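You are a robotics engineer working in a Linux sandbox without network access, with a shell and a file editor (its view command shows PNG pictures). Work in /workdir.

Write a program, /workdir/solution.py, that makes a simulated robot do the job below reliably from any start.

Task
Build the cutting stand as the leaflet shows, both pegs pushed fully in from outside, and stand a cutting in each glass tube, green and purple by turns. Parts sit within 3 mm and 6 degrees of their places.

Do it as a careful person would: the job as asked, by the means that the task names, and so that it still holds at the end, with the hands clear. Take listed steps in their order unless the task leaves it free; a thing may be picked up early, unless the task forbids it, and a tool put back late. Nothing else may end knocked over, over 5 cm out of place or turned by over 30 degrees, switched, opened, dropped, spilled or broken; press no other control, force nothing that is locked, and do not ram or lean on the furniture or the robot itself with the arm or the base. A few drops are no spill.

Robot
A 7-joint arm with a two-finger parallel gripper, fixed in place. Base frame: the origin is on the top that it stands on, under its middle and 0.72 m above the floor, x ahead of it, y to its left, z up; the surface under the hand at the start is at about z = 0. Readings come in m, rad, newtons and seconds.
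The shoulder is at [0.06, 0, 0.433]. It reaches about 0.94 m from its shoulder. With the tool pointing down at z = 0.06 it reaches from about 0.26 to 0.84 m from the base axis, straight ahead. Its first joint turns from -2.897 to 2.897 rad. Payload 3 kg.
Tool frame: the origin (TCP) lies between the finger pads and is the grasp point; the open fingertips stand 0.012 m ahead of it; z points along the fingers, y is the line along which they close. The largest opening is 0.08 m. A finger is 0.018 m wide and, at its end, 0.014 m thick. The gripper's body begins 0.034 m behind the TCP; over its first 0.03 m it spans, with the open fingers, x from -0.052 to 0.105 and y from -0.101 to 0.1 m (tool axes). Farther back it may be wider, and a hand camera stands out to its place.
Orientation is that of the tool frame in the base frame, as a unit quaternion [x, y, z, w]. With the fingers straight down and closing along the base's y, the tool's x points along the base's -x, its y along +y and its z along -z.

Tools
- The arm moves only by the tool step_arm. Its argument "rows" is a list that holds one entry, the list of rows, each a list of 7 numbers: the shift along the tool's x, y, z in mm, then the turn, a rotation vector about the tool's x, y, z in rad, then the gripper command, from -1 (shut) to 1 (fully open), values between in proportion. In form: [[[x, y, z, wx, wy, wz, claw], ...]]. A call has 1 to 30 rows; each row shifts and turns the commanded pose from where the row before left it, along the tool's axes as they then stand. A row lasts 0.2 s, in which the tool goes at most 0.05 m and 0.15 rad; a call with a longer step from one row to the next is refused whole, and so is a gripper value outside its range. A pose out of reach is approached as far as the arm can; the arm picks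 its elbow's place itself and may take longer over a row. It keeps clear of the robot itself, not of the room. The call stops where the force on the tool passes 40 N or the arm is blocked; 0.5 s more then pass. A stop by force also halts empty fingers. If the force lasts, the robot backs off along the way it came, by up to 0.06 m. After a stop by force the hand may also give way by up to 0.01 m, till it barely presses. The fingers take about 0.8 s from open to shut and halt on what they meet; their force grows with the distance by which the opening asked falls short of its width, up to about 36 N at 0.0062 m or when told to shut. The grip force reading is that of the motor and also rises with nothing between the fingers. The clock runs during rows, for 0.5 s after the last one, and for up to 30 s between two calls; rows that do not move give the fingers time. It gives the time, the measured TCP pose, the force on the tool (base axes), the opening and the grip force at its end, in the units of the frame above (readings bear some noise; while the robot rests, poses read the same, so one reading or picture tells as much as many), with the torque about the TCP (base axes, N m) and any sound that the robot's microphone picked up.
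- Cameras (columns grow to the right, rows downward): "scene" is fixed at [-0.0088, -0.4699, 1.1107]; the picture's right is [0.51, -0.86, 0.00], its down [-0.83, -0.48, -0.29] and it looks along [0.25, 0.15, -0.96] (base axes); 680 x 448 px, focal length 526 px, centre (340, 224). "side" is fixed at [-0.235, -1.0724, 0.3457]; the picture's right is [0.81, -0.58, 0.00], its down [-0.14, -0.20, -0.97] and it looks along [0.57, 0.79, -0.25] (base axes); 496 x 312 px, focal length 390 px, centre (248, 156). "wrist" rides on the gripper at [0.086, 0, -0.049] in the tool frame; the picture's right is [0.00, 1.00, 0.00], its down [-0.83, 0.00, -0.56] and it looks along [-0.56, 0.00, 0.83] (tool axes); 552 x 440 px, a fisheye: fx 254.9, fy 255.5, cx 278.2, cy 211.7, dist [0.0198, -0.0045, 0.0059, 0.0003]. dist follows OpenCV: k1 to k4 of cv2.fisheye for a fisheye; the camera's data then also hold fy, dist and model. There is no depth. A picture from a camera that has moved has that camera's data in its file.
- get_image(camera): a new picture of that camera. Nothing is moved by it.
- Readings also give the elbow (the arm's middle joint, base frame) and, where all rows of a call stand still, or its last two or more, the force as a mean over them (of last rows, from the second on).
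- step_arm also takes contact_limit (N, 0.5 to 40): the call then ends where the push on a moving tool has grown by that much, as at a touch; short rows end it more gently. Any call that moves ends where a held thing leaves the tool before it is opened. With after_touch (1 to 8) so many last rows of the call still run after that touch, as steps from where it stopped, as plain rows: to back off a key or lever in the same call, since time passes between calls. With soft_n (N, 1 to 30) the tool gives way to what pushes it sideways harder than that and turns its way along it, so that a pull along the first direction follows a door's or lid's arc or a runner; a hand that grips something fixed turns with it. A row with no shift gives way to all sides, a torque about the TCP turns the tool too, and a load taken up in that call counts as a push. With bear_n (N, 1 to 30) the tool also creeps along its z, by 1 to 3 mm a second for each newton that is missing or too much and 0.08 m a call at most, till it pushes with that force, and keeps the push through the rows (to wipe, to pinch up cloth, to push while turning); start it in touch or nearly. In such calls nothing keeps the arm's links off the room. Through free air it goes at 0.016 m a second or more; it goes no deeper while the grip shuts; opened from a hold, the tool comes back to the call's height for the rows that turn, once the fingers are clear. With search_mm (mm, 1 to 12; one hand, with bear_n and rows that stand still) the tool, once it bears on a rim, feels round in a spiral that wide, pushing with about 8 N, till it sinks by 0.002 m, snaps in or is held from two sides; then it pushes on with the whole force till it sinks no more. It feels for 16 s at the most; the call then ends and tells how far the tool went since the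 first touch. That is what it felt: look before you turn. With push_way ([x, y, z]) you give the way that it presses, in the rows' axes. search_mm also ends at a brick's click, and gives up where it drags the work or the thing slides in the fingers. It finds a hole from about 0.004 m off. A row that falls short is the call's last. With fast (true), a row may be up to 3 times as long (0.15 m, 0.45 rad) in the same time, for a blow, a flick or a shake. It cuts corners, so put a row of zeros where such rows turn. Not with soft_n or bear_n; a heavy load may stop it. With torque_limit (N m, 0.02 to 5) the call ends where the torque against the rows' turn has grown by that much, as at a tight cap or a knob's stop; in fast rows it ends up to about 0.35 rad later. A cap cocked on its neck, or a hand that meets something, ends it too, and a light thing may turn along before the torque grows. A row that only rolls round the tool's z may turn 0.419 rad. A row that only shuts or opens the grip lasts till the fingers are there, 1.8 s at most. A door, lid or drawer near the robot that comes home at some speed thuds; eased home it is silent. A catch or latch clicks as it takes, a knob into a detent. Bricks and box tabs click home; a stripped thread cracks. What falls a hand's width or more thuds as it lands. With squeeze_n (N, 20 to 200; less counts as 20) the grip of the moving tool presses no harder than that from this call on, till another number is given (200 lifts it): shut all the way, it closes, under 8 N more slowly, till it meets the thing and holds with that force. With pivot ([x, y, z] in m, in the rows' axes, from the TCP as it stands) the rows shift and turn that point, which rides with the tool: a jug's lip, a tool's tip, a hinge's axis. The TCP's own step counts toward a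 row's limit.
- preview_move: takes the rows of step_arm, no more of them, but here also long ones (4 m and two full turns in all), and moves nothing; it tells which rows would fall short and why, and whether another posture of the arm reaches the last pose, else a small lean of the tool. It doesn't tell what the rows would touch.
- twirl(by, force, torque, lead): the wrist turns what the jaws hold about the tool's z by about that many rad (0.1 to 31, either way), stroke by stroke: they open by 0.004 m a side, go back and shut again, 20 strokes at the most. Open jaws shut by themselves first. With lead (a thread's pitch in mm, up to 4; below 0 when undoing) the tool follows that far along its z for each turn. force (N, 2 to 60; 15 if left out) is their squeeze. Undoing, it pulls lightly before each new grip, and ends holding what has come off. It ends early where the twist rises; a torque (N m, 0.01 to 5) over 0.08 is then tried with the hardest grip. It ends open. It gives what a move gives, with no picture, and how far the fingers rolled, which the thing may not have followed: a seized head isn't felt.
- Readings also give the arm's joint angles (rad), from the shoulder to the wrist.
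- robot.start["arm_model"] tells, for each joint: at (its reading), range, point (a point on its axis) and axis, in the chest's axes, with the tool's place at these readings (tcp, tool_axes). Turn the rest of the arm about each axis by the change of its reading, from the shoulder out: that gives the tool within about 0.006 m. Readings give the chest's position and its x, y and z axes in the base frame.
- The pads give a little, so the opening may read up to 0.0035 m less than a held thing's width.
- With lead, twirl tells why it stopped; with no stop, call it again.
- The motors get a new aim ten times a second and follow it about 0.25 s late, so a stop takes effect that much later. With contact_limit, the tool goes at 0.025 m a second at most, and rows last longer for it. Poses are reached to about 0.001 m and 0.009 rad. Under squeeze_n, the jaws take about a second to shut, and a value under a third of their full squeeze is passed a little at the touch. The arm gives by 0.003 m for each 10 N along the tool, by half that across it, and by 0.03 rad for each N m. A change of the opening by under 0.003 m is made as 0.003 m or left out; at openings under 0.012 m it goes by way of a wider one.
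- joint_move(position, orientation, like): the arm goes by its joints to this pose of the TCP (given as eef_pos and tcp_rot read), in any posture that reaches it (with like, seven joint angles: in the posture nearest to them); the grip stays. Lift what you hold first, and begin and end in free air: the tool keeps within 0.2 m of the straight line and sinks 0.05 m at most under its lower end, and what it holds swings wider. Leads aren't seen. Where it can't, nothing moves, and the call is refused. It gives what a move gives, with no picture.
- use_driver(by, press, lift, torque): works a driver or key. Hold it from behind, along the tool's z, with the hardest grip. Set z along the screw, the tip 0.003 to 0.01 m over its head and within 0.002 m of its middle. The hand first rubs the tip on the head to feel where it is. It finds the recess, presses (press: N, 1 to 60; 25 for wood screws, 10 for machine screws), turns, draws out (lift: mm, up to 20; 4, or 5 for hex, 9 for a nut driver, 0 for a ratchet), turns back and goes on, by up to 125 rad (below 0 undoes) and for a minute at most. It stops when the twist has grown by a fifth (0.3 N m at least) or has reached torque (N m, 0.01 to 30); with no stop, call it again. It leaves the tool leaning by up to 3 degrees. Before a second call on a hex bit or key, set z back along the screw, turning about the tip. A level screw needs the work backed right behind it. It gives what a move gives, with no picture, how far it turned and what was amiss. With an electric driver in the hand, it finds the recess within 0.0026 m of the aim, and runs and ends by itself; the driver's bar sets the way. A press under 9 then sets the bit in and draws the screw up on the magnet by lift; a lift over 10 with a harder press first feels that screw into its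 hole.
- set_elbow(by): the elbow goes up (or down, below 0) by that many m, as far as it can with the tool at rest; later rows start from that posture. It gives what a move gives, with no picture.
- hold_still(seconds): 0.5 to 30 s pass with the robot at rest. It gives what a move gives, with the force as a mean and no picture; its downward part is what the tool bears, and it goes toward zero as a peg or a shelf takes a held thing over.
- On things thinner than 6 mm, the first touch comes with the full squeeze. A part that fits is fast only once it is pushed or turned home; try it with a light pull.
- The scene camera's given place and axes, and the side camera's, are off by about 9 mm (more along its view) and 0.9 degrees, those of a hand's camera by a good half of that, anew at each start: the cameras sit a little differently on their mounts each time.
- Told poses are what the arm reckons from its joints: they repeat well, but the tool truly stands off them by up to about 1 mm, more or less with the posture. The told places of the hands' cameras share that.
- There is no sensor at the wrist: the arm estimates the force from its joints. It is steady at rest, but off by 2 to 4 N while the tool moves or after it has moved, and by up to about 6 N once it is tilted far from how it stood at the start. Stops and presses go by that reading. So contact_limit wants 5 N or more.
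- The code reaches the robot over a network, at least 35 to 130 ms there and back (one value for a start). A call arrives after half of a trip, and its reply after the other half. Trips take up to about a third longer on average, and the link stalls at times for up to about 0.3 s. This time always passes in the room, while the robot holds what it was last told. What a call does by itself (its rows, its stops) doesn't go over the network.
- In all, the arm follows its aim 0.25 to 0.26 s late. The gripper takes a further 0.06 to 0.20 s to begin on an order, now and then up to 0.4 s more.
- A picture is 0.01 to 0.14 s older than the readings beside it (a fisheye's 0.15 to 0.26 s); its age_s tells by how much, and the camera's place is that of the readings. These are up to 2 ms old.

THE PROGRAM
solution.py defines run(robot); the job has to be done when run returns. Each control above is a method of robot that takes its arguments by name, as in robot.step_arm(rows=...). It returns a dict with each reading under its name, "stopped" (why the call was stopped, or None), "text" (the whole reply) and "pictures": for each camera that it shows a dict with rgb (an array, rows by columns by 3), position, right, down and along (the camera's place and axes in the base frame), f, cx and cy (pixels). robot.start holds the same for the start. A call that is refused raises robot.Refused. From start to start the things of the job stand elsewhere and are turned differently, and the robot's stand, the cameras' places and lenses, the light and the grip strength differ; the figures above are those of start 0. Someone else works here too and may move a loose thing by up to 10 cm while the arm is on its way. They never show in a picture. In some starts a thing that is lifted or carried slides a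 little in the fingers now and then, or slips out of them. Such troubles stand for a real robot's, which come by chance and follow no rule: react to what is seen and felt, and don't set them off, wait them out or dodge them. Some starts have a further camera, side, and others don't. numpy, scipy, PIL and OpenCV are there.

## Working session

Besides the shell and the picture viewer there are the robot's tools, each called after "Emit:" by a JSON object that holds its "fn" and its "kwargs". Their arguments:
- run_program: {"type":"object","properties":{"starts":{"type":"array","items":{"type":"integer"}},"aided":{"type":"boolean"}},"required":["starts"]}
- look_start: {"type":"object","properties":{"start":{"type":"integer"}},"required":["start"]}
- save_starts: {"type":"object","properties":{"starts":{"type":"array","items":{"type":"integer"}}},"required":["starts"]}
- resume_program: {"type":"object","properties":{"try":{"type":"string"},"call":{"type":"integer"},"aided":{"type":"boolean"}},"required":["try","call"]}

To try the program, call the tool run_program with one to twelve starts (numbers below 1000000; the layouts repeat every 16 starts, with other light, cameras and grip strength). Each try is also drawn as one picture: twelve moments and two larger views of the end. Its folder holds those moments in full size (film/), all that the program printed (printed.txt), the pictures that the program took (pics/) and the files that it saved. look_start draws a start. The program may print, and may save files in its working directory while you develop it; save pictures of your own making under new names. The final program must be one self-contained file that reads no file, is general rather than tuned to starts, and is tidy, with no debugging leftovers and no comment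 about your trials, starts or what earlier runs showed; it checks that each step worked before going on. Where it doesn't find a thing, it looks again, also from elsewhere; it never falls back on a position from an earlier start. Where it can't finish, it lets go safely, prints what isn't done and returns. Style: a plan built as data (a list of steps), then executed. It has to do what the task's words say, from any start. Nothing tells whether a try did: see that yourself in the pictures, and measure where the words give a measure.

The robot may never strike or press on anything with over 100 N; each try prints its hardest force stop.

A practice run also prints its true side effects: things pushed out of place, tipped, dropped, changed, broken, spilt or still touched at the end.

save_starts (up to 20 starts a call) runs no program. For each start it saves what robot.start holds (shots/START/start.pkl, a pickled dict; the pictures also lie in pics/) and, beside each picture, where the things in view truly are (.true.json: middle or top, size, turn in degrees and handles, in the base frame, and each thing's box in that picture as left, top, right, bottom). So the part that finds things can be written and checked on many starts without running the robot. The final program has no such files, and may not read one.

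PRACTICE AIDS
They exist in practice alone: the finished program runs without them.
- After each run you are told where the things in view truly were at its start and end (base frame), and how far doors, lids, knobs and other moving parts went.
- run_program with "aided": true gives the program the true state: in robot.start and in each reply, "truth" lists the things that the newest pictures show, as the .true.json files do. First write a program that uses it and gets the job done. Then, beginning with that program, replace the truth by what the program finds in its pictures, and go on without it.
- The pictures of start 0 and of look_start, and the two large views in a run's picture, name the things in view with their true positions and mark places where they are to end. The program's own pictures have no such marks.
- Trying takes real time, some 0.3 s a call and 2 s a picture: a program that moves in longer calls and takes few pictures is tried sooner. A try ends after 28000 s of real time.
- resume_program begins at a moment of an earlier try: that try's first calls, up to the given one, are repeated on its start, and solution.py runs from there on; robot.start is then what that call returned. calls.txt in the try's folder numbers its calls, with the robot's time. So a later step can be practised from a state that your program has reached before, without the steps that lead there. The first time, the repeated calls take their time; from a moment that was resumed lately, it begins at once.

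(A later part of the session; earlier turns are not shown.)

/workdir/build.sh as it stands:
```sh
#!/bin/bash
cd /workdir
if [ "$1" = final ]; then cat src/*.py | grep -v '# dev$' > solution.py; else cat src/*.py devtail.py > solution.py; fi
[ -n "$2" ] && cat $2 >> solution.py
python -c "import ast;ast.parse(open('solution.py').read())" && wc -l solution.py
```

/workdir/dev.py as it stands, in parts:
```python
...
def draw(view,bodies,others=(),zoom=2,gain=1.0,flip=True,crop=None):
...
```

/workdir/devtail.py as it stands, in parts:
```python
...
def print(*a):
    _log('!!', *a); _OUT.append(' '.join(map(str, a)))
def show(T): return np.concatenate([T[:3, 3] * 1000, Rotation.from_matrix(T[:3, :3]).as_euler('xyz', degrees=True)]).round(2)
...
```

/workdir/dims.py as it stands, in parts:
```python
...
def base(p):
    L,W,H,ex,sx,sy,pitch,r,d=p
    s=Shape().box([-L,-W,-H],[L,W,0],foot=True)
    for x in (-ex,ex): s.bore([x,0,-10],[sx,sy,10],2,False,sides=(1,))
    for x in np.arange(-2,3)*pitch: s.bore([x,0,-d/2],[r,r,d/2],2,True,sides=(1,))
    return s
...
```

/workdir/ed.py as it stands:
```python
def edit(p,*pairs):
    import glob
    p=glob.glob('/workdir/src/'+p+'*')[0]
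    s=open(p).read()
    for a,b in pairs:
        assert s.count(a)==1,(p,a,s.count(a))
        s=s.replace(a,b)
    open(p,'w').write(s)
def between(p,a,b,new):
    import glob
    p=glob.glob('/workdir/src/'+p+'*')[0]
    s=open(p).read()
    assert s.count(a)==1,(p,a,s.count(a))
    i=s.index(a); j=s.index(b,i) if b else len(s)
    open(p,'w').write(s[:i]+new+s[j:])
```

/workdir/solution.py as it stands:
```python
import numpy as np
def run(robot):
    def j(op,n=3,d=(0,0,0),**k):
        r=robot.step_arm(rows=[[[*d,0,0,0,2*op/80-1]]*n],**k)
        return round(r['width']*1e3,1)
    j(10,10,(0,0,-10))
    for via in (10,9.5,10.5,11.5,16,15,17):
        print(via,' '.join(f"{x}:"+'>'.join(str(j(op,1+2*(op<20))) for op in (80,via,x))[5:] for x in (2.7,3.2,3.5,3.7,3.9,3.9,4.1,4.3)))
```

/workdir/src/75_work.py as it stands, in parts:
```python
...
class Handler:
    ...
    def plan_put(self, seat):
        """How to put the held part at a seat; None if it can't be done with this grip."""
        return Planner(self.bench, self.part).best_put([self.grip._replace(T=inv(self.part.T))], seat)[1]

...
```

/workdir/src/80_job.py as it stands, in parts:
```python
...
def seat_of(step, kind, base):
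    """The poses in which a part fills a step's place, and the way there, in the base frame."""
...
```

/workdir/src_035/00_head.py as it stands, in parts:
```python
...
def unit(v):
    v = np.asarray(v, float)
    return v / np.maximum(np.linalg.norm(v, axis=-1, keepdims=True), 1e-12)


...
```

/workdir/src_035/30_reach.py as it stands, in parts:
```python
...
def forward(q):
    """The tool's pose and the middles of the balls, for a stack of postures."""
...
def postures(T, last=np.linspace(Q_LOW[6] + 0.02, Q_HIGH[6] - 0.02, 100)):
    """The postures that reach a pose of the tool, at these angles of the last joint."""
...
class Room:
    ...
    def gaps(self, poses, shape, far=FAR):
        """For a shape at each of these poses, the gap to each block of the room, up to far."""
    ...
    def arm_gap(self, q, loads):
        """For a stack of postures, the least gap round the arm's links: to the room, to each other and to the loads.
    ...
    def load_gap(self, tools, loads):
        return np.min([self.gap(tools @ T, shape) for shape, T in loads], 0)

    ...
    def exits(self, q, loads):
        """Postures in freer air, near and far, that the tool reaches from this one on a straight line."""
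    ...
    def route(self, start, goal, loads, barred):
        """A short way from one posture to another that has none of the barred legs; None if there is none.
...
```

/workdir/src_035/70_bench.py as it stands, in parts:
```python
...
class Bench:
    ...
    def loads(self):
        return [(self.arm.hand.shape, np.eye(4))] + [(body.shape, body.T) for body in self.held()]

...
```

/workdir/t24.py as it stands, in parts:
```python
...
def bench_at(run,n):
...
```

```bash
cd /workdir && cat src/80_job* src/90_run* devtail.py
```

```text
# ---------------------------------------------------------------- building the stand

# A mouth that a part's tips have to get into, in mm: how far before the part's place it lies, how far before it the
# part is lined up, how far past it the part is then sent, how far past it a tip must get to count as in, and the play
# in the two directions across the way. Where the play is least, the tries are set off along a spiral with this stride.
# With feel, a tip that bears on the rim feels round for the mouth.
Gate = collections.namedtuple("Gate", "mouth hover plunge passed play stride tries feel", defaults=[False])
PECKS = [0.6 * np.sqrt(k) * heading(2.4 * k)[:2] for k in [0, *range(20)]]
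PEG_TILT = spot(24, 0, 0) @ pose(turn=3 * DEG * EY) @ spot(-24, 0, 0)       # head up, as the end leans under the push
PRESSES = [(1.4, 6), (1.8, 8), (2.2, 10)]   # mm: a peg that stands out farther than this is pushed this far past its place
GLASS = Shape().solid([-93, -13, 0], [93, 13, TUBE_LENGTH - 3])     # the row of tubes, behind which a stem fades


def posed(goal, tips, shifts, lead):
    """The goal, turned and shifted so that its tips are off by these shifts; the leading tip exactly so."""
    points = carry(goal, tips)
    span = points[-1] - points[0]
    turn = np.cross(span, shifts[-1] - shifts[0]) / max(span @ span, 1e-9)
    return pose(points[lead] + shifts[lead], turn) @ pose(-points[lead]) @ goal


def seat_of(step, kind, base):
    """The poses in which a part fills a step's place, and the way there, in the base frame."""
    if kind == "peg":
        turns = pose(turn=np.outer(np.arange(4) * np.pi / 2, EX))
    else:
        turns = turned(np.arange(0, 360, 15 if kind == "tube" else 180) * DEG)

    def rigid(grip):
        return base @ step.place @ turns, np.zeros(len(turns))

    def dropped(grip):
        """A cutting is let go with the fingers over the tube's rim, and best with its wide leaves across the stand."""
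        low = grip.T[2, 3] / MM - fingertip(np.arccos(-grip.T[2, 2]) / DEG)
        ups, yaws = (a.ravel() for a in np.meshgrid(max(TUBE_LENGTH + 2 - low, 0) + np.array([0, 25]),
                                                    np.arange(24) * 15 * DEG - np.arctan2(-grip.T[0, 1], grip.T[1, 1])))
        return base @ step.place @ pose(np.outer(ups * MM, EZ), np.outer(yaws, EZ)), ups / 40 + 1.5 * np.sin(yaws) ** 2

    return Seat(dropped if kind == "cutting" else rigid, list(np.array(step.way) * MM @ base[:3, :3].T))


@functools.lru_cache(None)
def pushes():
    """Poses of the shut hand, in a peg's axes, in which a fingertip lies against its head."""
    found = []
    for yaw, tilt, roll in itertools.product(range(0, 360, 90), range(-15, 61, 15), steps(45, 15)):
        T = pose(turn=-tilt * DEG * EY) @ frame((0, 0, 0), -EZ, heading(yaw * DEG))
        corners = carry(T, FINGERTIPS)
        T = moved(T, np.array([-16 + 10 * min(tilt * DEG, 0), 0, -3.5 * (tilt <= 0)]) * MM - corners[np.argmax(corners[:, 0])] * [1, 0, 1])
        found.append(Grip(pose(turn=roll * DEG * EX) @ T, 0.0, 0.0, 0.0))
    return found


class Builder(Handler):
    """The actions that the plan is made of."""

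    def __init__(self, bench):
        super().__init__(bench)
        self.fumbles = 0        # how often the part in the hand has failed to go in
        self.pressed = set()    # the pegs that have been pressed home

    def survey(self, step):
        self.bench.survey()

    def make_room(self, step):
        """Slides the base or the tray a little if it stands too near to something for the hand to work there."""
        self.tidy_up()
        body = getattr(self.bench, step.part)
        for _ in range(2):
            slide = Planner(self.bench, body).elbow_room(self.origin(body), step.place)
            if slide:
                self.drag(body, slide)
                self.tidy_up()

    def put_back(self, step):
        """Slides the board back if it has been moved far."""
        board = self.bench.board
        for _ in range(4):
            self.tidy_up()
            if board not in self.bench.bodies and not self.bench.search(board):
                raise Trouble("the board is nowhere to be seen")
            slide = Planner(self.bench, board).way_back(self.origin(board))
            if slide is None:
                return
            self.drag(board, slide)
        raise Trouble("the board doesn't go back")

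    def occupant(self, step):
        """The part that has been put at a step's place, if any."""
        return next((part for part, home in self.homes.items()
                     if part.name == step.part and np.linalg.norm((home - step.place)[:3, 3]) < 0.015), None)

    def misses(self, goal):
        """How far the held part's tips are from where they'd be at a goal, in the base's axes."""
        tips = np.array(TIPS[self.part.kind]) * MM
        return carry(inv(self.stand) @ self.part.at(), tips) - carry(goal, tips)

    def tool_for(self, goal):
        """The tool's pose that has the held part at a goal in the base's axes."""
        return self.base.T @ goal @ inv(self.part.T)

    def line_up_at(self, goal, lead, axis, tolerances):
        """Brings the held part to a goal in free air, till the picture shows its leading tip there."""
        tip, axes = np.array(TIPS[self.part.kind][lead]) * MM, self.base.T[:3, :3]
        for _ in range(3):
            self.arm.land(self.tool_for(goal), carry(self.part.T, tip), axes @ axis, tolerances @ axes.T)
            self.measure()
            note("  before", self.misses(goal).ravel() / MM)  # dev
            if np.linalg.norm(tolerances @ self.misses(goal)[lead]) < 1.6:
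                break

    def advance(self, T):
        """Glides to a pose, or till a touch. A cutting, among leaves that give, goes on for as long as it gets farther."""
        while True:
            left = gap(self.arm.T, T)[0]
            if self.glide([T], 7):
                return True
            if self.part.kind != "cutting" or gap(self.arm.T, T)[0] > left - 0.002:
                return False

    def feed(self, goal, axis, gate, aside):
        """Gets the held part's tips through a gate, one after the other. aside keeps where each of them went in."""
        tips = np.array(TIPS[self.part.kind]) * MM
        across = np.array([v for v in np.eye(3) if abs(v @ axis) < 0.5])
        tolerances = across / (0.55 * MM * np.array(gate.play))[:, None]
        strides = np.equal(gate.play, min(gate.play)) * gate.stride * MM
        stroke, centres = (gate.hover + gate.plunge) * MM, aside.copy()
        pecks = [iter(PECKS[:gate.tries]) for _ in tips]
        while (waiting := self.misses(goal) @ axis > (gate.mouth - gate.passed) * MM).any():
            lead = np.argmin(np.linalg.norm(carry(self.part.T, tips), axis=1) + ~waiting)
            peck = next(pecks[lead], None)
            if peck is None:
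                raise Trouble(f"the {self.part.name} doesn't go in")
            aside[lead] = centres[lead] + strides * peck @ across
            heights = (gate.mouth + gate.hover) * MM + stroke * np.where(waiting, np.arange(len(tips)) != lead, -1)
            before = posed(goal, tips, aside + np.outer(heights, axis), lead)
            note("  gate", gate.mouth, "tip", lead, aside[lead] / MM)  # dev
            self.line_up_at(before, lead, axis, tolerances)
            inward = -self.base.T[:3, :3] @ axis
            if not self.advance(moved(self.arm.aim, stroke * inward)) and gate.feel:
                self.arm.feel(inward)
            self.measure()
            note("  inside", self.misses(moved(goal, gate.mouth * MM * axis)).ravel() / MM)  # dev

    def send_home(self, goal, axis, gates):
        """Feeds the held part through the gates, and on to its goal as far as it goes without force."""
        tips = np.array(TIPS[self.part.kind]) * MM
        aside = np.zeros_like(tips)
        if self.part.kind == "tube":
            self.line_up_at(moved(goal, (CUP_DEPTH + TOP_SEAT + RAIL_THICK + 5) * MM * EZ), 0, axis, np.array([EX, EY]) / (0.6 * MM))
            self.sink((self.base.T @ goal)[2, 3])
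            return
        for _ in range(4):
            for gate in gates:
                self.feed(goal, axis, gate, aside)
            if self.part.kind == "peg" or (self.misses(goal) @ axis).max() < 1.5 * MM:
                return
            if self.part.kind == "cutting":
                self.advance(moved(self.arm.aim, -(self.misses(goal)[0] @ axis) * EZ))
                if self.arm.T[2, 3] < (BASE_TOP + TUBE_LENGTH + 50) * MM:       # from here it slides the rest of the way
                    return
                break
            self.arm.aim = blend(self.arm.aim, self.arm.T, 0.4)
            self.glide([self.tool_for(posed(goal, tips, aside, 0))], 7)
            self.measure()
            note("  home", self.misses(goal).ravel() / MM)  # dev
        if (self.misses(goal) @ axis).max() > 0.006:
            raise Trouble(f"the {self.part.name} doesn't go all the way down")

    def install(self, step):
        """Puts a part in its place, unless one sits there already."""
        self.tidy_up()
        if self.base not in self.bench.bodies and not self.bench.search(self.base):
            raise Trouble("the stand is nowhere to be seen")
        if self.occupant(step):
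            self.inspect(self.occupant(step), step)
            return
        kind = next(part.kind for part in self.bench.parts if part.name == step.part)
        seat = seat_of(step, kind, self.base.T)
        if self.part and self.fumbles > (self.part.kind in ("end", "rail")):
            self.park(seat if self.part.name == step.part else None)
        self.fumbles *= self.part is not None
        put = self.bring(step.part, seat)
        part, goal, way = self.part, inv(self.base.T) @ put.goal, np.array(step.way) * MM
        self.bench.go(put.q)
        self.find_stand()
        self.fumbles += 1
        if kind == "peg" and gap(inv(part.T), self.grip.T)[1] > 6 * DEG:
            raise Trouble("the peg has turned in the fingers")
        self.way_out = [self.tool_for(moved(goal, shift)) for shift in way[::-1]]
        self.glide(self.way_out[::-1], 10)
        axis = unit(way[-1])
        raised = (goal - step.place)[:3, 3] @ axis / MM
        tilt = step.place @ PEG_TILT @ inv(step.place) if kind == "peg" else np.eye(4)
        self.send_home(tilt @ goal, axis, [gate._replace(mouth=gate.mouth - raised) for gate in step.gates])
        self.release(put.retreat, self.base)
        self.homes[part] = moved(goal, -raised * MM * axis)
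        self.pressed.discard(part)
        self.leave()
        self.inspect(part, step)

    def sight(self, part, axis):
        """Measures a part on the stand, which may stand out along an axis."""
        home, bench, views = self.homes[part], self.bench, []
        for _ in range(4):
            if views or part.kind in ("peg", "cutting"):
                bench.go(bench.vantage(bench.outline(part), 0.2, views, steep=0.3, stem=self.base.T[:3, 0]))
            self.find_stand()
            views.append(self.view)
            if part.kind == "cutting":
                part.T = home
                part.T = home @ leanings()[likeness(part, leanings(), views[-2:]).argmax()]
                match = fit_cutting(part, views[-2:], bench.bodies + [Body("glass", GLASS, self.base.T)], spread(1, [0.7, 0.7, 8]))
            else:
                part.T, outs = home, inv(home) @ pose(np.outer(np.arange(45 if part.kind == "tube" else 25) * MM, axis)) @ home
                match, _ = track(part, home, PLAY[part.kind], outs, views[-1:], bench.bodies, doubt=0.1 * (part.kind != "peg"))
            note("  sight", part.name, match, show(inv(home) @ part.T))  # dev
            if match.count >= 10 and (match.share > 0.7 and len(views) > 1 if part.kind == "cutting" else match.share > 0.55):
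                return
        raise self.lose(part, "doesn't show on the stand")

    def inspect(self, part, step):
        """Makes sure that a part sits in its place; a peg is pressed home."""
        axis, tips = unit(step.way[-1]), np.array(TIPS[part.kind]) * MM

        def measured():
            self.sight(part, axis)
            return carry(part.T, tips) - carry(self.homes[part], tips)

        off = measured()
        if part.kind == "peg":
            for allowed, beyond in PRESSES:
                if (off[0] @ axis > allowed * MM or part not in self.pressed) and self.press(part, step, beyond * MM):
                    off = measured()
            if off[0] @ axis > 2.4 * MM:
                raise Trouble("the peg doesn't go fully in")
        elif part.kind != "cutting" and np.linalg.norm(off, axis=1).max() > 2.2 * MM:
            del self.homes[part]
            raise Trouble(f"the {part.name} doesn't sit right")

    def press(self, peg, step, beyond):
        """Pushes a peg in with a fingertip, if there is room. A head that hangs before the rail's end is lifted on the way."""
        axis = unit(step.way[-1])
        out = (peg.T - step.place)[:3, 3] @ axis
        start = [(out + 0.01) * axis + height * EZ for height in (0.035, 0)]
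        seat = Seat(lambda grip: ([self.base.T @ step.place], [0.0]), list(start @ self.base.T[:3, :3].T))
        push, put = Planner(self.bench, peg).best_put(pushes(), seat)
        if put is None:
            return False
        self.come(put.q, 0.0)
        self.find_stand()
        up = (out > 0.011) * 0.003 * EZ
        shifts = start + [(out - 0.003) * axis, (out - 0.004) * axis + up, up - beyond * axis]
        tools = [self.base.T @ moved(step.place, shift) @ push.T for shift in shifts]
        self.way_out = tools[1::-1]
        self.glide(tools, 10)
        self.pressed.add(peg)
        self.leave()
        return True


# ---------------------------------------------------------------- the plan

# A step: what it's called, its action, the part, the part's place in the base's axes, the way there as shifts in mm,
# and the gates on that way.
Step = collections.namedtuple("Step", "text action part place way gates", defaults=[None] * 4)


def slot(mouth, play):
    """The gate of a rail's slot."""
    return Gate(mouth, 3.5, 5.5, 3.6, play, min(play), 20)


LOCK_RAIL = [Step("peg fully in its end", Builder.install, "peg", spot(side * 123.9, 0, PEG_HEIGHT, 90 + 90 * side),
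                  [(side * 34, 0, 35), (side * 34, 0, 0)],
                  [Gate(24, 4, 12, 3.5, (0.9, 0.9), 1.5, 7), Gate(14, 3, 16, 4, (0.9, 0.9), 0.9, 5)])
             for side in (-1, 1)]
STAND_CUTTINGS = [Step(f"{colour} cutting in tube {tube + 1}", Builder.install, f"{colour} cutting",
                       spot(-HOLES[tube], 0, 4 - CUP_DEPTH), [(0, 0, 135)], [Gate(TUBE_LENGTH - 4, 12, 20, 10, (4, 4), 5, 6)])
                  for tube, colour in enumerate(("green", "purple", "green", "purple", "green"))]

# The stages in their order; within a stage, a step that fails is tried again after the others.
PLAN = [
    [Step("survey of the table", Builder.survey)],
    [Step("room round the base", Builder.make_room, "base", [(-170, 0), (0, 0), (170, 0)])],
    [Step("end in the base", Builder.install, "end", spot(x, 0, 0), [(0, 0, 50)],
          [Gate(TENON, 3.5, 6, 4.5, (0.9, 0.9), 1.5, 5, feel=True)]) for x in (END_AT, -END_AT)],
    [Step("room round the tray", Builder.make_room, "tray", [(-112, -92), (-67, -92), (-40, 0), (40, 0), (-40, 87), (40, 87)])],
    [Step("lower rail on the ends", Builder.install, "lower rail", spot(0, 0, LOW_SEAT + 5), [(0, 0, 105)],
          [slot(END_TOP - LOW_SEAT, (0.55, 3)), slot(TOP_SEAT - LOW_SEAT, (2, 0.45))])],
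    [Step("top rail on the ends", Builder.install, "top rail", spot(0, 0, TOP_SEAT + 5), [(0, 0, 63)],
          [slot(END_TOP - TOP_SEAT, (0.55, 1.5))])],
    LOCK_RAIL,
    [Step(f"tube {tube + 1} in the stand", Builder.install, "tube", spot(-x, 0, -CUP_DEPTH), [(0, 0, 135)], [])
     for tube, x in enumerate(HOLES)],
    STAND_CUTTINGS,
    [Step("board back in its place", Builder.put_back)],
    LOCK_RAIL + STAND_CUTTINGS,
]
TRIES = 5


def work_through(stage, builder):
    """Carries out the steps of a stage; gives those that failed for good."""
    queue, failed = collections.deque((step, 1) for step in stage), []
    while queue:
        step, tries = queue.popleft()
        checkpoint(builder, step)  # dev
        try:
            step.action(builder, step)
        except builder.arm.mishaps as trouble:
            isinstance(trouble, Trouble) or print(_tb.format_exc())  # dev
            print(f"{step.text}: {trouble}")
            if tries < TRIES:
                queue.append((step, tries + 1))
            else:
                failed.append(step)
    return failed


def run(robot):
    builder = Builder(Bench(Arm(robot)))
    for index, stage in enumerate(PLAN):
        failed = work_through(stage, builder)
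        if failed:
            builder.let_go()
            undone = failed + [step for later in PLAN[index + 1:-1] for step in later]
            print("Not done: " + "; ".join(step.text for step in undone))
            break
    else:
        print("The stand is built, with a cutting in each tube.")


# dev recorder
import pickle as _pickle, time as _time, traceback as _tb
np.set_printoptions(precision=2, suppress=True, linewidth=200)
_S = {'n': 0, 'bench': None, 't': 0}
import builtins as _bi, warnings as _w; _w.simplefilter("ignore", UserWarning)
def _log(*a):
    with open('log.txt', 'a') as f: _bi.print(*a, file=f)
_OUT = []
def print(*a):
    _log('!!', *a); _OUT.append(' '.join(map(str, a)))
def show(T): return np.concatenate([T[:3, 3] * 1000, Rotation.from_matrix(T[:3, :3]).as_euler('xyz', degrees=True)]).round(2)
def _state(bench):
    every = list(dict.fromkeys(bench.bodies + bench.parts)); w = _S.get('worker')
    return dict(known=[b in bench.bodies for b in every], homes=[(every.index(b), T) for b, T in w.homes.items()], opening=bench.arm.opening,
                grip=None if w.grip is None else tuple(w.grip), anchor=w.anchor, way_out=w.way_out, step=_S.get('step'), aim=bench.arm.aim,
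                bodies=[(b.name, b.kind, b.colour, b.at().copy(), b.T.copy(), b.parent.name if b.parent else None) for b in every],
                mounts={k: m.T.copy() for k, m in bench.arm.mounts.items()}, tool=bench.arm.T.copy())
def note(*a):
    _log(f'[{_S["n"]}]', *a)
    if _S['bench'] is not None:
        with open('notes.pkl', 'ab') as f: _pickle.dump((_S['n'], str(a[0]), _state(_S['bench'])), f)
_CAP = 14
def checkpoint(worker, step):
    if len(_OUT) > _CAP: raise RuntimeError('cap')
    _S['bench'] = worker.bench; _S['worker'] = worker; _S['step'] = [(i, j) for i, st in enumerate(PLAN) for j, x in enumerate(st) if x is step][0]
    note('=== step', step[0], 't', _S['t'], 'cpu', round(_time.process_time()))
class _Rec:
    def __init__(s, r):
        s.r, s.start, s.Refused, s.f = r, r.start, r.Refused, open('rec.pkl', 'wb')
        _pickle.dump(('start', {}, dict(r.start)), s.f)
    def __getattr__(s, name):
        def call(**kw):
            _S['n'] += 1
            try:
                out = getattr(s.r, name)(**kw)
            except s.Refused as e:
                _pickle.dump((name, kw, str(e)), s.f); s.f.flush(); _log(f'  [{_S["n"]}] REFUSED {name}: {e}'); raise
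            _pickle.dump((name, kw, dict(out)), s.f); s.f.flush()
            _S['t'] = out.get('time_s', _S['t'])
            if name != 'get_image' and out.get('stopped'): _log(f'  [{_S["n"]}] STOP {out["stopped"].replace("stopped in ", "").replace(": the force on the tool changed by as much as was asked; the commanded pose now lies on the row" + chr(39) + "s line, as far along as the tool got", " touch")} F={out.get("force")}')
            if name != 'get_image' and 'sound' in out.get('text', ''): _log(f'  [{_S["n"]}]', [l for l in out['text'].split('\n') if 'sound' in l])
            return out
        return call
_run = run
def run(robot):
    t = _time.time()
    try:
        _run(_Rec(robot))
    except Exception:
        print(_tb.format_exc())
    _bi.print(len(_OUT), 'messages; last:', ' | '.join(x[-400:] if 'Traceback' in x else x[:90] for x in _OUT[-2:]), 'real', round(_time.time() - t))
```

```bash
cd /workdir && cat > t77.py <<'E'
from t24 import *
import time
w=bench_at('054_start20023',251); b=w.bench; arm=w.arm
print(show(arm.T), arm.q)
room=b.air(); loads=b.loads()
print('start gaps arm',room.arm_gap(arm.q[None],loads),'load',room.load_gap(forward(arm.q[None])[0],loads))
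step=PLAN[7][1]; seat=seat_of(step,'tube',b.base.T)
put=w.plan_put(seat); print(put.q, show(forward(put.q)[0]))
print('goal gaps',room.arm_gap(put.q[None],loads), room.load_gap(forward(put.q[None])[0],loads))
ex=room.exits(arm.q,loads); print('exits',len(ex))
for e in ex: print(e, show(forward(e)[0]), room.arm_gap(e[None],loads), room.load_gap(forward(e[None])[0],loads))
ex=room.exits(put.q,loads); print('exits goal',len(ex))
for e in ex: print(e, show(forward(e)[0]), room.arm_gap(e[None],loads), room.load_gap(forward(e[None])[0],loads))
t=time.time(); print(room.route(arm.q,put.q,loads,[]), time.time()-t)
E
./py t77.py; grep -n "" runs/054_start20023/log.txt | grep -B25 -m1 'no free' | cut -c1-200
```

```text
[  87.9  -226.1   207.1  -179.89  -14.97   15.05] [-1.717  0.148 -0.12   2.714 -2.594 -0.478 -2.616]
start gaps arm [0.03] load [0.025]
[ 0.243 -0.241  0.07   2.851 -0.319  0.687 -0.814] [ 379.29   78.48  254.09  179.42  -14.47 -100.45]
goal gaps [0.03] [0.03]
exits 1
[-1.574  0.12  -0.075  2.593 -2.66  -0.574 -2.341] [ 124.41 -262.6   237.99 -179.96  -14.98   15.26] [0.03] [0.02]
exits goal 3
[ 0.28  -0.416  0.053  2.812 -0.249  0.894 -0.889] [ 379.29   78.48  314.09  179.42  -14.47 -100.45] [0.03] [0.03]
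[ 0.287 -0.582  0.06   2.686 -0.196  1.179 -0.964] [ 379.29   78.48  404.09  179.42  -14.47 -100.45] [0.03] [0.03]
[ 0.307 -0.648  0.047  2.45  -0.185  1.478 -1.014] [ 379.29   78.48  514.09  179.42  -14.47 -100.45] [0.03] [0.03]
None 0.8094546794891357
171:[218]       land [ 0.48 -1.34]
172:[219]       land [ 0.03 -0.87]
173:[220]     held 0.93 11 [-0.1  -0.19  0.32 -0.03  0.08 -0.12]
174:[220]     stand 0.71 84 False [366.42  54.01  21.32  -0.03  -0.21  64.2 ] lean -0.0
175:[220]   before [-0.34  0.08 -0.33]
176:[222]     held 0.62 27 [-0.09 -0.18  0.35 -0.03  0.09 -0.12]
177:[222]     stand 0.71 83 True [363.47  48.26  21.43  -0.08  -0.22  64.35] lean -4.6
178:[222]   inside [-3.16 -0.03 -0.84]
179:[222]   gate 14.000000000000055 tip 0 [0. 0. 0.]
180:[223]       land [-0.04  0.28]
181:[224]     held 0.98 11 [-0.41 -0.18 -0.02 -0.03  0.19 -0.11]
182:[224]     stand 0.38 78 False [363.47  48.26  21.43  -0.08  -0.22  64.35] lean 0.0
183:[224]   before [-0.69 -0.04  0.64]
184:[226]     held 0.75 26 [-0.42 -0.22 -0.04 -0.02  0.2  -0.09]
185:[226]     stand 0.73 84 True [362.1   45.52  22.17  -0.05  -0.36  64.45] lean -4.6
186:[226]   inside [-5.36  0.15 -0.61]
187:[231]     stand 0.8 312 False [361.72  44.17  21.62   0.03  -0.15  64.43] lean 0.0
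188:[231]   sight peg Match(share=0.9070873225436491, count=17) [-8.66 -0.11 -0.07 -0.6   0.01 -0.01]
189:[235]     stand 0.86 132 False [361.59  43.99  21.73  -0.04   0.08  64.5 ] lean -0.0
190:[241]     stand 0.85 302 False [360.    44.06  21.14   0.62  -0.12  64.42] lean 0.0
191:[241]   sight peg Match(share=0.7910563009125846, count=21) [-1.34  0.34  0.01  0.82 -0.33 -0.93]
192:[241] === step tube 1 in the stand t 381.1 cpu 50
193:[241] take tube True (np.float64(2.0), array([  0.,   0., 102., 180., -15., 150.]))
194:[246] recognise tube Match(share=0.7502487025760674, count=349) [ 0.27  0.19 -0.49  0.19  0.08  0.02]
195:[249] width 0.0246 squeeze 26.2 off [ 0.1   0.19  0.14  0.06 -0.09  0.01]
196:!! tube 1 in the stand: no free way for the arm
```

```bash
cd /workdir && cat >> t77.py <<'E'
def why(a,b):
    q = np.linspace(a, b, int(np.abs(b - a).max() / 0.035) + 3)
    places = forward(q)[0][:, :3, 3]
    share = np.clip((places - places[0]) @ unit(places[-1] - places[0]), 0, np.linalg.norm(places[-1] - places[0]))
    stray = np.linalg.norm(places - places[0] - share[:, None] * unit(places[-1] - places[0]), axis=-1)
    return 'stray %.3f sink %.3f arm %.3f load %.3f'%(stray.max(), places[[0, -1], 2].min()-places[:, 2].min(), room.arm_gap(q,loads).min(), room.load_gap(forward(q)[0],loads).min())
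start,goal=arm.q,put.q
first, last = [start] + room.exits(start, loads), room.exits(goal, loads) + [goal]
hubs = [np.array([np.arctan2(*(forward(q)[0][:3, 3] - SHOULDER)[1::-1]).clip(-2.6, 2.6), -0.2, 0, 2.15, 0, 1.19, q[6]]) for q in (start, goal)]
for a in first:
    for c in hubs+last: print(why(a,c))
print([ (k, round(g,4)) for k,g in zip(room.kinds, room.gaps(arm.T[None],loads[0][0])[0]) if g<0.03])
print([ (k, round(g,4)) for k,g in zip(room.kinds, room.gaps((arm.T@loads[1][1])[None],loads[1][0])[0]) if g<0.03])
print(postures(arm.T)[::6])
for k in range(1,8): print(k, room.route(arm.q,put.q,loads,[np.zeros((2,7))]*k) is not None)
E
./py t77.py | tail -60
```

```text
[  87.9  -226.1   207.1  -179.89  -14.97   15.05] [-1.717  0.148 -0.12   2.714 -2.594 -0.478 -2.616]
start gaps arm [0.03] load [0.025]
[ 0.243 -0.241  0.07   2.851 -0.319  0.687 -0.814] [ 379.29   78.48  254.09  179.42  -14.47 -100.45]
goal gaps [0.03] [0.03]
exits 1
[-1.574  0.12  -0.075  2.593 -2.66  -0.574 -2.341] [ 124.41 -262.6   237.99 -179.96  -14.98   15.26] [0.03] [0.02]
exits goal 3
[ 0.28  -0.416  0.053  2.812 -0.249  0.894 -0.889] [ 379.29   78.48  314.09  179.42  -14.47 -100.45] [0.03] [0.03]
[ 0.287 -0.582  0.06   2.686 -0.196  1.179 -0.964] [ 379.29   78.48  404.09  179.42  -14.47 -100.45] [0.03] [0.03]
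[ 0.307 -0.648  0.047  2.45  -0.185  1.478 -1.014] [ 379.29   78.48  514.09  179.42  -14.47 -100.45] [0.03] [0.03]
None 0.8647675514221191
stray 0.154 sink 0.000 arm 0.030 load 0.005
stray 0.349 sink 0.000 arm 0.030 load -0.004
stray 0.237 sink 0.000 arm 0.030 load -0.014
stray 0.278 sink 0.000 arm 0.030 load -0.020
stray 0.328 sink 0.000 arm 0.030 load -0.002
stray 0.210 sink 0.001 arm 0.030 load -0.025
stray 0.126 sink 0.000 arm 0.030 load -0.002
stray 0.332 sink 0.000 arm 0.030 load -0.018
stray 0.236 sink 0.000 arm 0.030 load -0.010
stray 0.274 sink 0.000 arm 0.030 load -0.020
stray 0.321 sink 0.000 arm 0.030 load -0.022
stray 0.211 sink 0.000 arm 0.030 load -0.015
[]
[(np.str_('tube'), np.float64(0.025)), (np.str_('tube'), np.float64(0.0254))]
[[-0.906  0.229 -0.988  2.766 -2.31  -0.564 -2.938]
 [-1.769  0.148 -0.064  2.712 -2.61  -0.475 -2.594]
 [ 2.236 -0.229  2.154  2.766 -2.31  -0.564 -2.938]
 [ 0.844 -0.175 -2.626  2.687 -2.801 -0.447 -2.364]
 [ 0.198 -0.481 -1.725  2.708  2.637 -0.47  -1.331]
 [ 0.141 -0.645 -1.602  2.76   2.339 -0.552 -0.986]]
1 True
2 True
3 True
4 True
5 True
6 True
7 True
```

```bash
cd /workdir && cp -r src src_054 && python - <<'E'
from ed import edit
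edit('30',
("""        known, draw = np.array(first + hubs + last), np.random.default_rng(len(barred))
        stops = np.array(hubs + [(a + b) / 2 for a in first[-2:] for b in last[-3:-1]])
        for count in (0, 80, 400):
            a, b = known[draw.integers(len(known), size=(2, count))]
            more = a + draw.uniform(size=(count, 1)) ** 2 * (b - a) + draw.normal(scale=0.3, size=(count, 7))
""","""        known = np.array(first + hubs + last)
        stops = np.array(hubs + [(a + b) / 2 for a in first[-2:] for b in last[-3:-1]])
        for count in (0, 80, 400, 800):
            a, b = known[CHANCE.integers(len(known), size=(2, count))]
            more = a + CHANCE.uniform(size=(count, 1)) ** 2 * (b - a) + CHANCE.normal(scale=0.3, size=(count, 7))
"""),
("""ARM_MARGIN, SWING_MARGIN = 0.012, 0.025
""","""ARM_MARGIN, SWING_MARGIN = 0.012, 0.025
CHANCE = np.random.default_rng(0)       # for the stops on a way round things
"""))
E
./build.sh; cat > t78.py <<'E'
from t24 import *
import time
w=bench_at('054_start20023',251); b=w.bench; arm=w.arm
room=b.air(); loads=b.loads()
step=PLAN[7][1]; seat=seat_of(step,'tube',b.base.T)
put=w.plan_put(seat)
for k in range(25):
    t=time.time(); r=room.route(arm.q,put.q,loads,[]); print(k, r and [(show(forward(q)[0])[:3].round().tolist(), s) for q,s in r], round(time.time()-t,1))
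E
./py t78.py
```

```text
2936 solution.py
0 [([124.0, -263.0, 238.0], True), ([-32.0, -293.0, 291.0], False), ([526.0, -187.0, 623.0], False), ([379.0, 78.0, 254.0], False)] 6.5
1 [([124.0, -263.0, 238.0], True), ([102.0, -221.0, 269.0], False), ([490.0, 84.0, 469.0], False), ([379.0, 78.0, 254.0], False)] 0.3
2 [([124.0, -263.0, 238.0], True), ([65.0, -261.0, 295.0], False), ([401.0, -297.0, 330.0], False), ([379.0, 78.0, 254.0], False)] 1.6
3 [([124.0, -263.0, 238.0], True), ([-56.0, -235.0, 286.0], False), ([401.0, -297.0, 330.0], False), ([379.0, 78.0, 254.0], False)] 1.4
4 [([124.0, -263.0, 238.0], True), ([94.0, -232.0, 264.0], False), ([170.0, -372.0, 565.0], False), ([416.0, -136.0, 275.0], False), ([379.0, 78.0, 254.0], False)] 0.4
5 None 2.6
6 [([124.0, -263.0, 238.0], True), ([-152.0, -211.0, 333.0], False), ([190.0, -373.0, 278.0], False), ([379.0, 78.0, 254.0], False)] 1.4
7 [([124.0, -263.0, 238.0], True), ([35.0, -247.0, 288.0], False), ([401.0, -297.0, 330.0], False), ([379.0, 78.0, 254.0], False)] 1.5
8 [([124.0, -263.0, 238.0], True), ([49.0, -262.0, 283.0], False), ([324.0, -343.0, 443.0], False), ([379.0, 78.0, 254.0], False)] 1.7
9 [([124.0, -263.0, 238.0], True), ([33.0, -283.0, 312.0], False), ([401.0, -297.0, 330.0], False), ([379.0, 78.0, 254.0], False)] 8.3
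10 [([124.0, -263.0, 238.0], True), ([-57.0, -274.0, 305.0], False), ([359.0, -240.0, 272.0], False), ([379.0, 78.0, 254.0], False)] 0.2
11 [([124.0, -263.0, 238.0], True), ([23.0, -262.0, 267.0], False), ([401.0, -297.0, 330.0], False), ([379.0, 78.0, 254.0], False)] 1.8
12 [([124.0, -263.0, 238.0], True), ([18.0, -276.0, 311.0], False), ([368.0, -89.0, 234.0], False), ([379.0, 78.0, 254.0], False)] 1.5
13 [([124.0, -263.0, 238.0], True), ([-91.0, -285.0, 291.0], False), ([401.0, -297.0, 330.0], False), ([379.0, 78.0, 254.0], False)] 1.8
14 [([124.0, -263.0, 238.0], True), ([44.0, -288.0, 305.0], False), ([384.0, -144.0, 261.0], False), ([379.0, 78.0, 254.0], False)] 7.3
15 [([124.0, -263.0, 238.0], True), ([43.0, -295.0, 288.0], False), ([401.0, -297.0, 330.0], False), ([379.0, 78.0, 254.0], False)] 2.0
16 [([124.0, -263.0, 238.0], True), ([-7.0, -276.0, 364.0], False), ([401.0, -297.0, 330.0], False), ([379.0, 78.0, 254.0], False)] 0.3
17 [([124.0, -263.0, 238.0], True), ([-136.0, -331.0, 313.0], False), ([401.0, -297.0, 330.0], False), ([379.0, 78.0, 254.0], False)] 1.9
18 [([124.0, -263.0, 238.0], True), ([84.0, -225.0, 301.0], False), ([401.0, -297.0, 330.0], False), ([379.0, 78.0, 254.0], False)] 0.4
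19 [([124.0, -263.0, 238.0], True), ([42.0, -219.0, 266.0], False), ([450.0, -336.0, 571.0], False), ([379.0, 78.0, 254.0], False)] 8.1
20 [([124.0, -263.0, 238.0], True), ([-4.0, -331.0, 287.0], False), ([401.0, -297.0, 330.0], False), ([379.0, 78.0, 254.0], False)] 0.3
21 [([124.0, -263.0, 238.0], True), ([-158.0, -222.0, 371.0], False), ([163.0, -427.0, 295.0], False), ([379.0, 78.0, 254.0], False)] 2.1
22 [([124.0, -263.0, 238.0], True), ([-107.0, -305.0, 285.0], False), ([401.0, -297.0, 330.0], False), ([379.0, 78.0, 254.0], False)] 1.8
23 [([124.0, -263.0, 238.0], True), ([73.0, -262.0, 262.0], False), ([295.0, -430.0, 595.0], False), ([379.0, 78.0, 254.0], False)] 7.1
24 [([124.0, -263.0, 238.0], True), ([43.0, -249.0, 276.0], False), ([401.0, -297.0, 330.0], False), ([379.0, 78.0, 254.0], False)] 7.3
```

```bash
cd /workdir && cat t76.py && ./py t76.py 2>&1 | tail -90 | cut -c1-160; cat src/50_grips*; cat xr.py | head -60
```

```text
from dev import *
import glob
for run in sorted(glob.glob('runs/054_*')):
    L,N=run_data(run[5:]); out=[]
    for n,(name,kw,r) in enumerate(L):
        if name=='step_arm' and not isinstance(r,str) and 'squeeze_n' in kw and abs(kw['rows'][0][0][6]+0.9325)<0.002:
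            out.append(f"{n}:{L[n-1][2].get('width')*1e3:.1f}>{r['width']*1e3:.1f}/{r['grasp_force']}({r['time_s']-L[n-1][2]['time_s']:.1f})")
    print(run[9:],' '.join(out))
    if '20011' in run: print(L[607][2]['text'])
start20000 452:16.0>4.2/7.8(1.4) 494:16.0>4.2/8.7(1.4) 541:16.0>4.0/7.5(1.5) 607:16.0>3.9/6.6(1.4) 642:16.0>4.3/8.5(1.4) 988:10.0>3.8/6.3(1.4) 1023:16.0>3.8/6.6
start20001 425:16.1>4.1/9.2(1.4) 460:16.1>3.9/7.0(1.4) 497:16.1>3.9/8.5(1.3) 533:16.1>3.7/6.7(1.5) 567:16.1>3.9/8.6(1.4)
start20004 352:15.9>4.3/8.0(1.3) 391:15.9>4.1/7.7(1.3) 429:15.9>4.3/8.5(1.4) 464:15.9>4.3/8.5(1.4) 501:15.9>4.1/7.4(1.3)
start20006 349:16.0>4.1/7.9(1.3) 391:9.9>3.7/7.0(1.5) 426:16.0>3.7/7.5(1.4) 469:9.9>3.7/7.3(1.3) 505:16.0>4.1/7.8(1.4) 571:9.9>3.7/7.1(1.3) 607:16.0>3.7/7.4(1.6
start20011 379:16.0>4.1/7.0(2.0) 413:10.1>4.0/7.3(1.9) 449:16.0>4.3/7.7(1.3) 489:16.0>4.1/6.6(1.4) 536:16.0>4.0/6.3(1.3) 607:10.1>2.5/29.2(1.5) 643:16.0>3.6/5.1
time_s: 1077.0
eef_pos: [0.2381, 0.7074, 0.0222]
tcp_rot: [-0.631, 0.775, 0.01, -0.031]
force: [-1.8, 0.1, 2.1]
mean force: [-2.04, 0.21, 1.37]
ft_torque: [-0.04, 0.06, 0.21]
width: 0.0025
grasp_force: 29.2
joint angles: [1.272, 1.25, 0.061, 1.136, -0.009, 0.796, -0.066]
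elbow: [0.1509, 0.3131, 0.4551]
joints allow a turn about the tool's z of: [2.443, -3.84]
chest position: [-0.0, -0.0, 0.4329]
chest axes: [[1.0, 0.0, 0.0], [0.0, 1.0, 0.0], [0.0, 0.0, 1.0]]
stopped in row 3: the held thing left the tool; the commanded pose is now the measured one
start20013 353:16.0>4.0/5.1(1.4) 386:10.0>4.3/6.3(1.4) 421:16.0>4.0/5.3(1.3) 458:16.0>4.0/5.5(1.3) 500:10.1>4.2/4.7(1.4) 536:16.0>4.6/5.8(1.3) 602:16.0>4.3/6.0(
start20018 425:16.0>4.1/7.3(1.4) 464:10.1>4.0/6.6(1.4) 500:16.0>4.0/6.4(1.4) 541:16.0>4.0/6.8(1.4) 576:10.1>4.0/6.7(1.4) 612:16.0>4.0/7.0(1.4) 652:10.1>4.1/7.4(
start20021 406:16.1>4.4/9.7(1.4) 442:16.1>4.4/9.4(1.3) 479:16.1>3.7/7.5(1.4) 514:16.1>4.1/7.6(1.3) 550:16.1>3.9/8.2(1.4)
start20023 
start20028 384:16.0>4.4/4.6(1.4) 426:16.0>4.4/5.2(1.4) 461:16.0>4.4/4.6(1.5) 498:16.0>4.4/5.0(1.4) 533:10.1>4.4/5.1(1.3) 570:16.0>4.4/4.8(1.4)
start20030 418:16.1>4.6/5.6(1.4) 457:9.9>4.1/5.7(2.1) 495:16.1>4.6/6.2(1.4) 534:16.1>4.6/5.5(1.4) 573:9.9>4.4/5.1(1.5) 608:16.1>4.1/4.2(1.4) 648:9.9>4.4/5.9(1.4
start20031 457:16.0>4.4/5.4(1.4) 497:16.0>4.4/5.5(1.6) 536:16.0>4.4/5.9(1.6) 607:9.9>4.1/4.9(1.4) 642:16.0>4.1/5.8(1.5) 683:16.0>4.1/4.7(1.4)


# ---------------------------------------------------------------- grips

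# T is the tool's pose in the part's axes; the fingers come at the part with this opening and close to this width.
Grip = collections.namedtuple("Grip", "T width opening cost")
TIPS = {"end": [(0, 0, -TENON)], "rail": [(-END_AT, 0, -5), (END_AT, 0, -5)], "peg": [(24, 0, 0)],
        "tube": [(0, 0, 0)], "cutting": [(0, 0, 0)]}    # the points that go in first
SCANT_OPENING = 0.01
FINGERTIPS = np.array(list(itertools.product((-9.5, 9.5), (-14, 14), [12]))) * MM       # corners of the shut fingers


def grips_at(point, closing, tilt, width, cost, spare=14):
    """The two grips, one each way round, that point down the part's z and then lean about the closing direction."""
    T = frame(np.array(point) * MM, -EZ, np.cross(closing, -EZ)) @ pose(turn=tilt * DEG * EY)
    return [Grip(T @ turned(turn), width * MM, (width + spare) * MM, cost) for turn in (0, np.pi)]


def fingertip(tilt):
    """How far the fingers' lowest corner lies under the TCP, in mm, when the tool leans by so many degrees."""
    return 12 * np.cos(tilt * DEG) + 9.5 * np.abs(np.sin(tilt * DEG))


def poor_sight(kind, grip):
    """A cost for a grip with which the hand's camera sees the part's tips badly."""
    camera, tips = grip.T @ CAMERA, np.array(TIPS[kind]) * MM
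    if kind == "rail":
        slots = carry(inv(camera), tips)
        return 1.2 * (np.abs(np.arctan2(slots[:, 1], slots[:, 2]) / DEG + 12).min() > 27)
    return (max(26 - np.arccos(unit(camera[:3, 3] - tips[0])[2]) / DEG, 0) / 12) ** 2


@functools.lru_cache(None)
def grips(kind):
    """All the grips that are worth trying on a kind of part."""
    found = []
    if kind == "end":
        for tilt in steps(90, 15):
            found += grips_at((0, 0, 86), EX, tilt, 11.8, 0, 16)
            for x in steps(10, 2.5) if tilt else [0]:
                found += grips_at((x, 0, 88), EY, tilt, 28, 1 + abs(x) / 10)
    elif kind == "rail":
        for x, tilt, above in itertools.product(steps(96, 8), steps(50, 10), (-8.5, -3.5)):
            found += grips_at((x, 0, above + fingertip(tilt)), EY, tilt, 56, (x / 45) ** 2 + 1.5 * (above > -5), 12)
    elif kind == "base":        # a finger in each of two cups
        return [grip for x in (-20, 20, -60, 60) for grip in grips_at((x, 0, 8), EX, 0, 14, abs(x) / 20, 12)]
    elif kind == "tray":        # across the ends' holder
        return [grip for x, tilt in itertools.product(range(-15, 106, 15), steps(30, 15))
                for grip in grips_at((x, -90.2, 13 + fingertip(tilt)), EY, tilt, 39.5, abs(x) / 60 + abs(tilt) / 30)]
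    elif kind == "board":       # across either rack
        return [grip for (y, top, width), x, tilt in itertools.product(((0, 48, 40), (115, 58, 30)), (-75, -25), steps(15, 15))
                for grip in grips_at((x, y, top - 8), EY, tilt, width, abs(x) / 100 + abs(tilt) / 30)]
    elif kind == "peg":
        for tilt, back in itertools.product(steps(60, 15), (0, 3)):
            x = -2 - back - fingertip(90 - abs(tilt)) * (tilt <= 0) - 12 * (tilt > 0)
            found += grips_at((x, 0, fingertip(tilt) - 5.2), EY, tilt, 14, 0.1 * back, 12)
        for tilt in steps(75, 15):
            found += grips_at((4, 0, fingertip(tilt) - 5.2), EX, tilt, 39.5, 1, 12)
        return [grip._replace(T=pose(turn=quarter * np.pi / 2 * EX) @ grip.T) for quarter in range(4) for grip in found]
    else:
        for yaw, tilt in itertools.product(range(0, 180, 15), steps(90, 15)):
            found += grips_at((0, 0, TUBE_LENGTH - 13), heading(yaw * DEG), tilt, 2 * TUBE_RADIUS, 0)
    found = [grip._replace(cost=grip.cost + poor_sight(kind, grip)) for grip in found]
    if kind == "rail":
        found += [grip._replace(T=pose(turn=np.pi * EX) @ grip.T) for grip in found]
    return found


def skewed_grips(part):
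    """Grips that are set a little askew and open less widely, for a part in a tight spot."""
    usual, draw = [grip for grip in grips(part.kind) if (part.at() @ grip.T)[2, 2] < -0.2], np.random.default_rng(0)
    offsets = draw.uniform(-1, 1, (16000, 6)) * spread([2, 3, 1.5], [15, 7, 15]) - spread([0, 0, 1.5], 0)
    changes, skews = pose(offsets[:, :3], offsets[:, 3:]), np.hypot(offsets[:, 3], offsets[:, 5])
    return [Grip(grip.T @ change, grip.width, grip.width + spare, grip.cost + 3 * skew + (skew * grip.width / 0.006) ** 4)
            for grip, change, skew, spare in zip(itertools.cycle(usual), changes, skews, draw.choice([0.006, 0.01], len(skews)))]


def stem_tools(cutting, ways):
    """Poses of the tool in a cutting's axes. Each way gives, in mm and degrees: the height on the stem, the roll round
    it from straight above, the tilt towards the leaves, the skew, how far the fingers reach under the stem, and a turn.
    """
    height, roll, tilt, skew, under, turn = np.asarray(ways, float).T
    down = frame((0, 0, 0), EZ, 0.01 * EX - cutting.at()[2, :3])
    x = -6 * np.clip(tilt / 15, -1, 1)
    z = (fingertip(tilt) - under + x * np.sin(tilt * DEG)) / np.cos(tilt * DEG)
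    return (down @ pose(np.outer(height * MM, EZ), np.outer(roll * DEG, EZ)) @ frame((0, 0, 0), EX, EZ)
            @ turned(skew * DEG) @ pose(turn=np.outer(tilt * DEG, EY)) @ pose(-MM * np.column_stack([x, 0 * x, z]))
            @ turned(np.pi * (turn > 0)))


def stem_grips(cutting):
    """Firm grips on a cutting's stem, with which it can be stood in a tube."""
    lying = abs(cutting.at()[2, 2]) < 0.7
    ways = np.array(list(itertools.product((116, 106, 94, 80), steps(16, 4) if lying else range(0, 360, 15),
                                           range(-60, 16, 15), [0], (4.5, 7, 10) if lying else [10], (0, 1))))
    costs = (116 - ways[:, 0]) / 30 + lying * np.abs(ways[:, 1]) / 20 + 0.12 * (10 - ways[:, 4])
    tools = stem_tools(cutting, ways)
    costs += 2 * ((tools @ CAMERA)[:, 2, 3] > LEAF_AT * MM) + (ways[:, 2] + 30).clip(0) / 20    # where the cut end won't show
    return [Grip(T, 2 * STEM_RADIUS * MM, 0.016, cost) for T, cost in zip(tools, costs)]


def stem_room(cutting, room, ways):
    """For ways to grip a cutting, the least of the room round the hand, the spare reach and the depth of the grip."""
    tools = cutting.at() @ stem_tools(cutting, ways)
    spare = np.minimum(0.3 * spare_reach(tools) - MM, (ways[:, 4] - 0.7) * MM)
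    near = spare > -0.008
    if near.any():
        gaps = room.gaps(tools[near], hand_shape(SCANT_OPENING), 0.012) + 0.004 * (room.kinds == "cutting")
        spare[near] = np.minimum(spare[near], gaps.min(1) + 0.3 * MM)
    return np.where(near, spare.clip(-0.008), -0.008) + 0.1 * spare


def scant_grips(cutting, room, least):
    """The grips on a cutting in a tight spot that find the most room, and this much at least; they serve to move it."""
    draw, found = np.random.default_rng(0), []
    high, low = np.array([118, 35, 45, 5, 6, 1]), np.array([8, -35, -60, -5, 0.7, -1])
    ways = draw.uniform(low, high, (5000, 6))
    for scale in 0.1 * 0.68 ** np.arange(9):
        spare = stem_room(cutting, room, ways)
        order = np.argsort(-spare - 1e-5 * ways[:, 0])[:50]
        found += [Grip(T @ pose(0.7 * min(margin, 0.003) * EZ), 2 * STEM_RADIUS * MM, SCANT_OPENING, 12 - 2 * margin / MM)
                  for T, margin in zip(stem_tools(cutting, ways[order]), spare[order]) if margin > max(least, 0)]
        ways = np.clip(np.repeat(ways[order], 12, 0) + scale * (high - low) * draw.normal(size=(600, 6)), low, high)
    return found


def pinched(kind, T, grip):
    """The pose in the tool's axes that a part at T takes as the pads close on it."""
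    across = T[1, :3]
    if kind in ("tube", "cutting"):
        normal = T[:3, :3] @ unit(across * [1, 1, 0])
    else:
        normal = T[:3, :3] @ np.round(across)
    T = pose(turn=np.cross(normal, EY)) @ T
    return moved(T, -EY * carry(T, np.zeros(3) if kind == "cutting" else grip.T[:3, 3]))
import numpy as np
from scipy.spatial.transform import Rotation
def run(robot):
    R0=Rotation.from_quat(robot.start['tcp_rot']).as_matrix()
    at=np.zeros(3); yaw=[0.0]
    def j(op,n=3,to=None,turn=None,**k):
        d=np.zeros(3); w=0
        if to is not None:
            d=Rotation.from_rotvec([0,0,-yaw[0]]).apply(np.array(to)-at)/n; at[:]=to
        if turn is not None:
            w=(turn-yaw[0])/n; yaw[0]=turn
        r=robot.step_arm(rows=[[[*d.tolist(),0,0,w,2*op/80-1]]*n],**k)
        return r
    def s(r): return f"{r['width']*1e3:.1f}/{r['grasp_force']:.0f}"+'*'*bool(r['stopped'])
    def again(p,turn=None,via=10):
        j(10,1); j(10,2,at-[0,0,15]); j(0,1); j(via,1)
        if turn is not None: j(via,1,turn=turn)
        j(via,1,np.array(p)-[0,0,15]); return j(via,4,p)
    rng=np.random.default_rng(SEED)
    for k in range(N):
        p=np.array([0,rng.uniform(-1.1,1.1),rng.uniform(-0.5,2.5)]); t=rng.uniform(-0.08,0.08)
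        r=again(p,t)
        print(k,p[1:].round(1),round(t,2),'Fz',r['force'][2],trial(j,s,again,p,k))
```

```bash
cd /workdir && python - <<'E'
from ed import edit
edit('75',("cutting=(0.0027, 200))","cutting=(0.00298, 200))"))
E
./build.sh
```

```text
2936 solution.py
```

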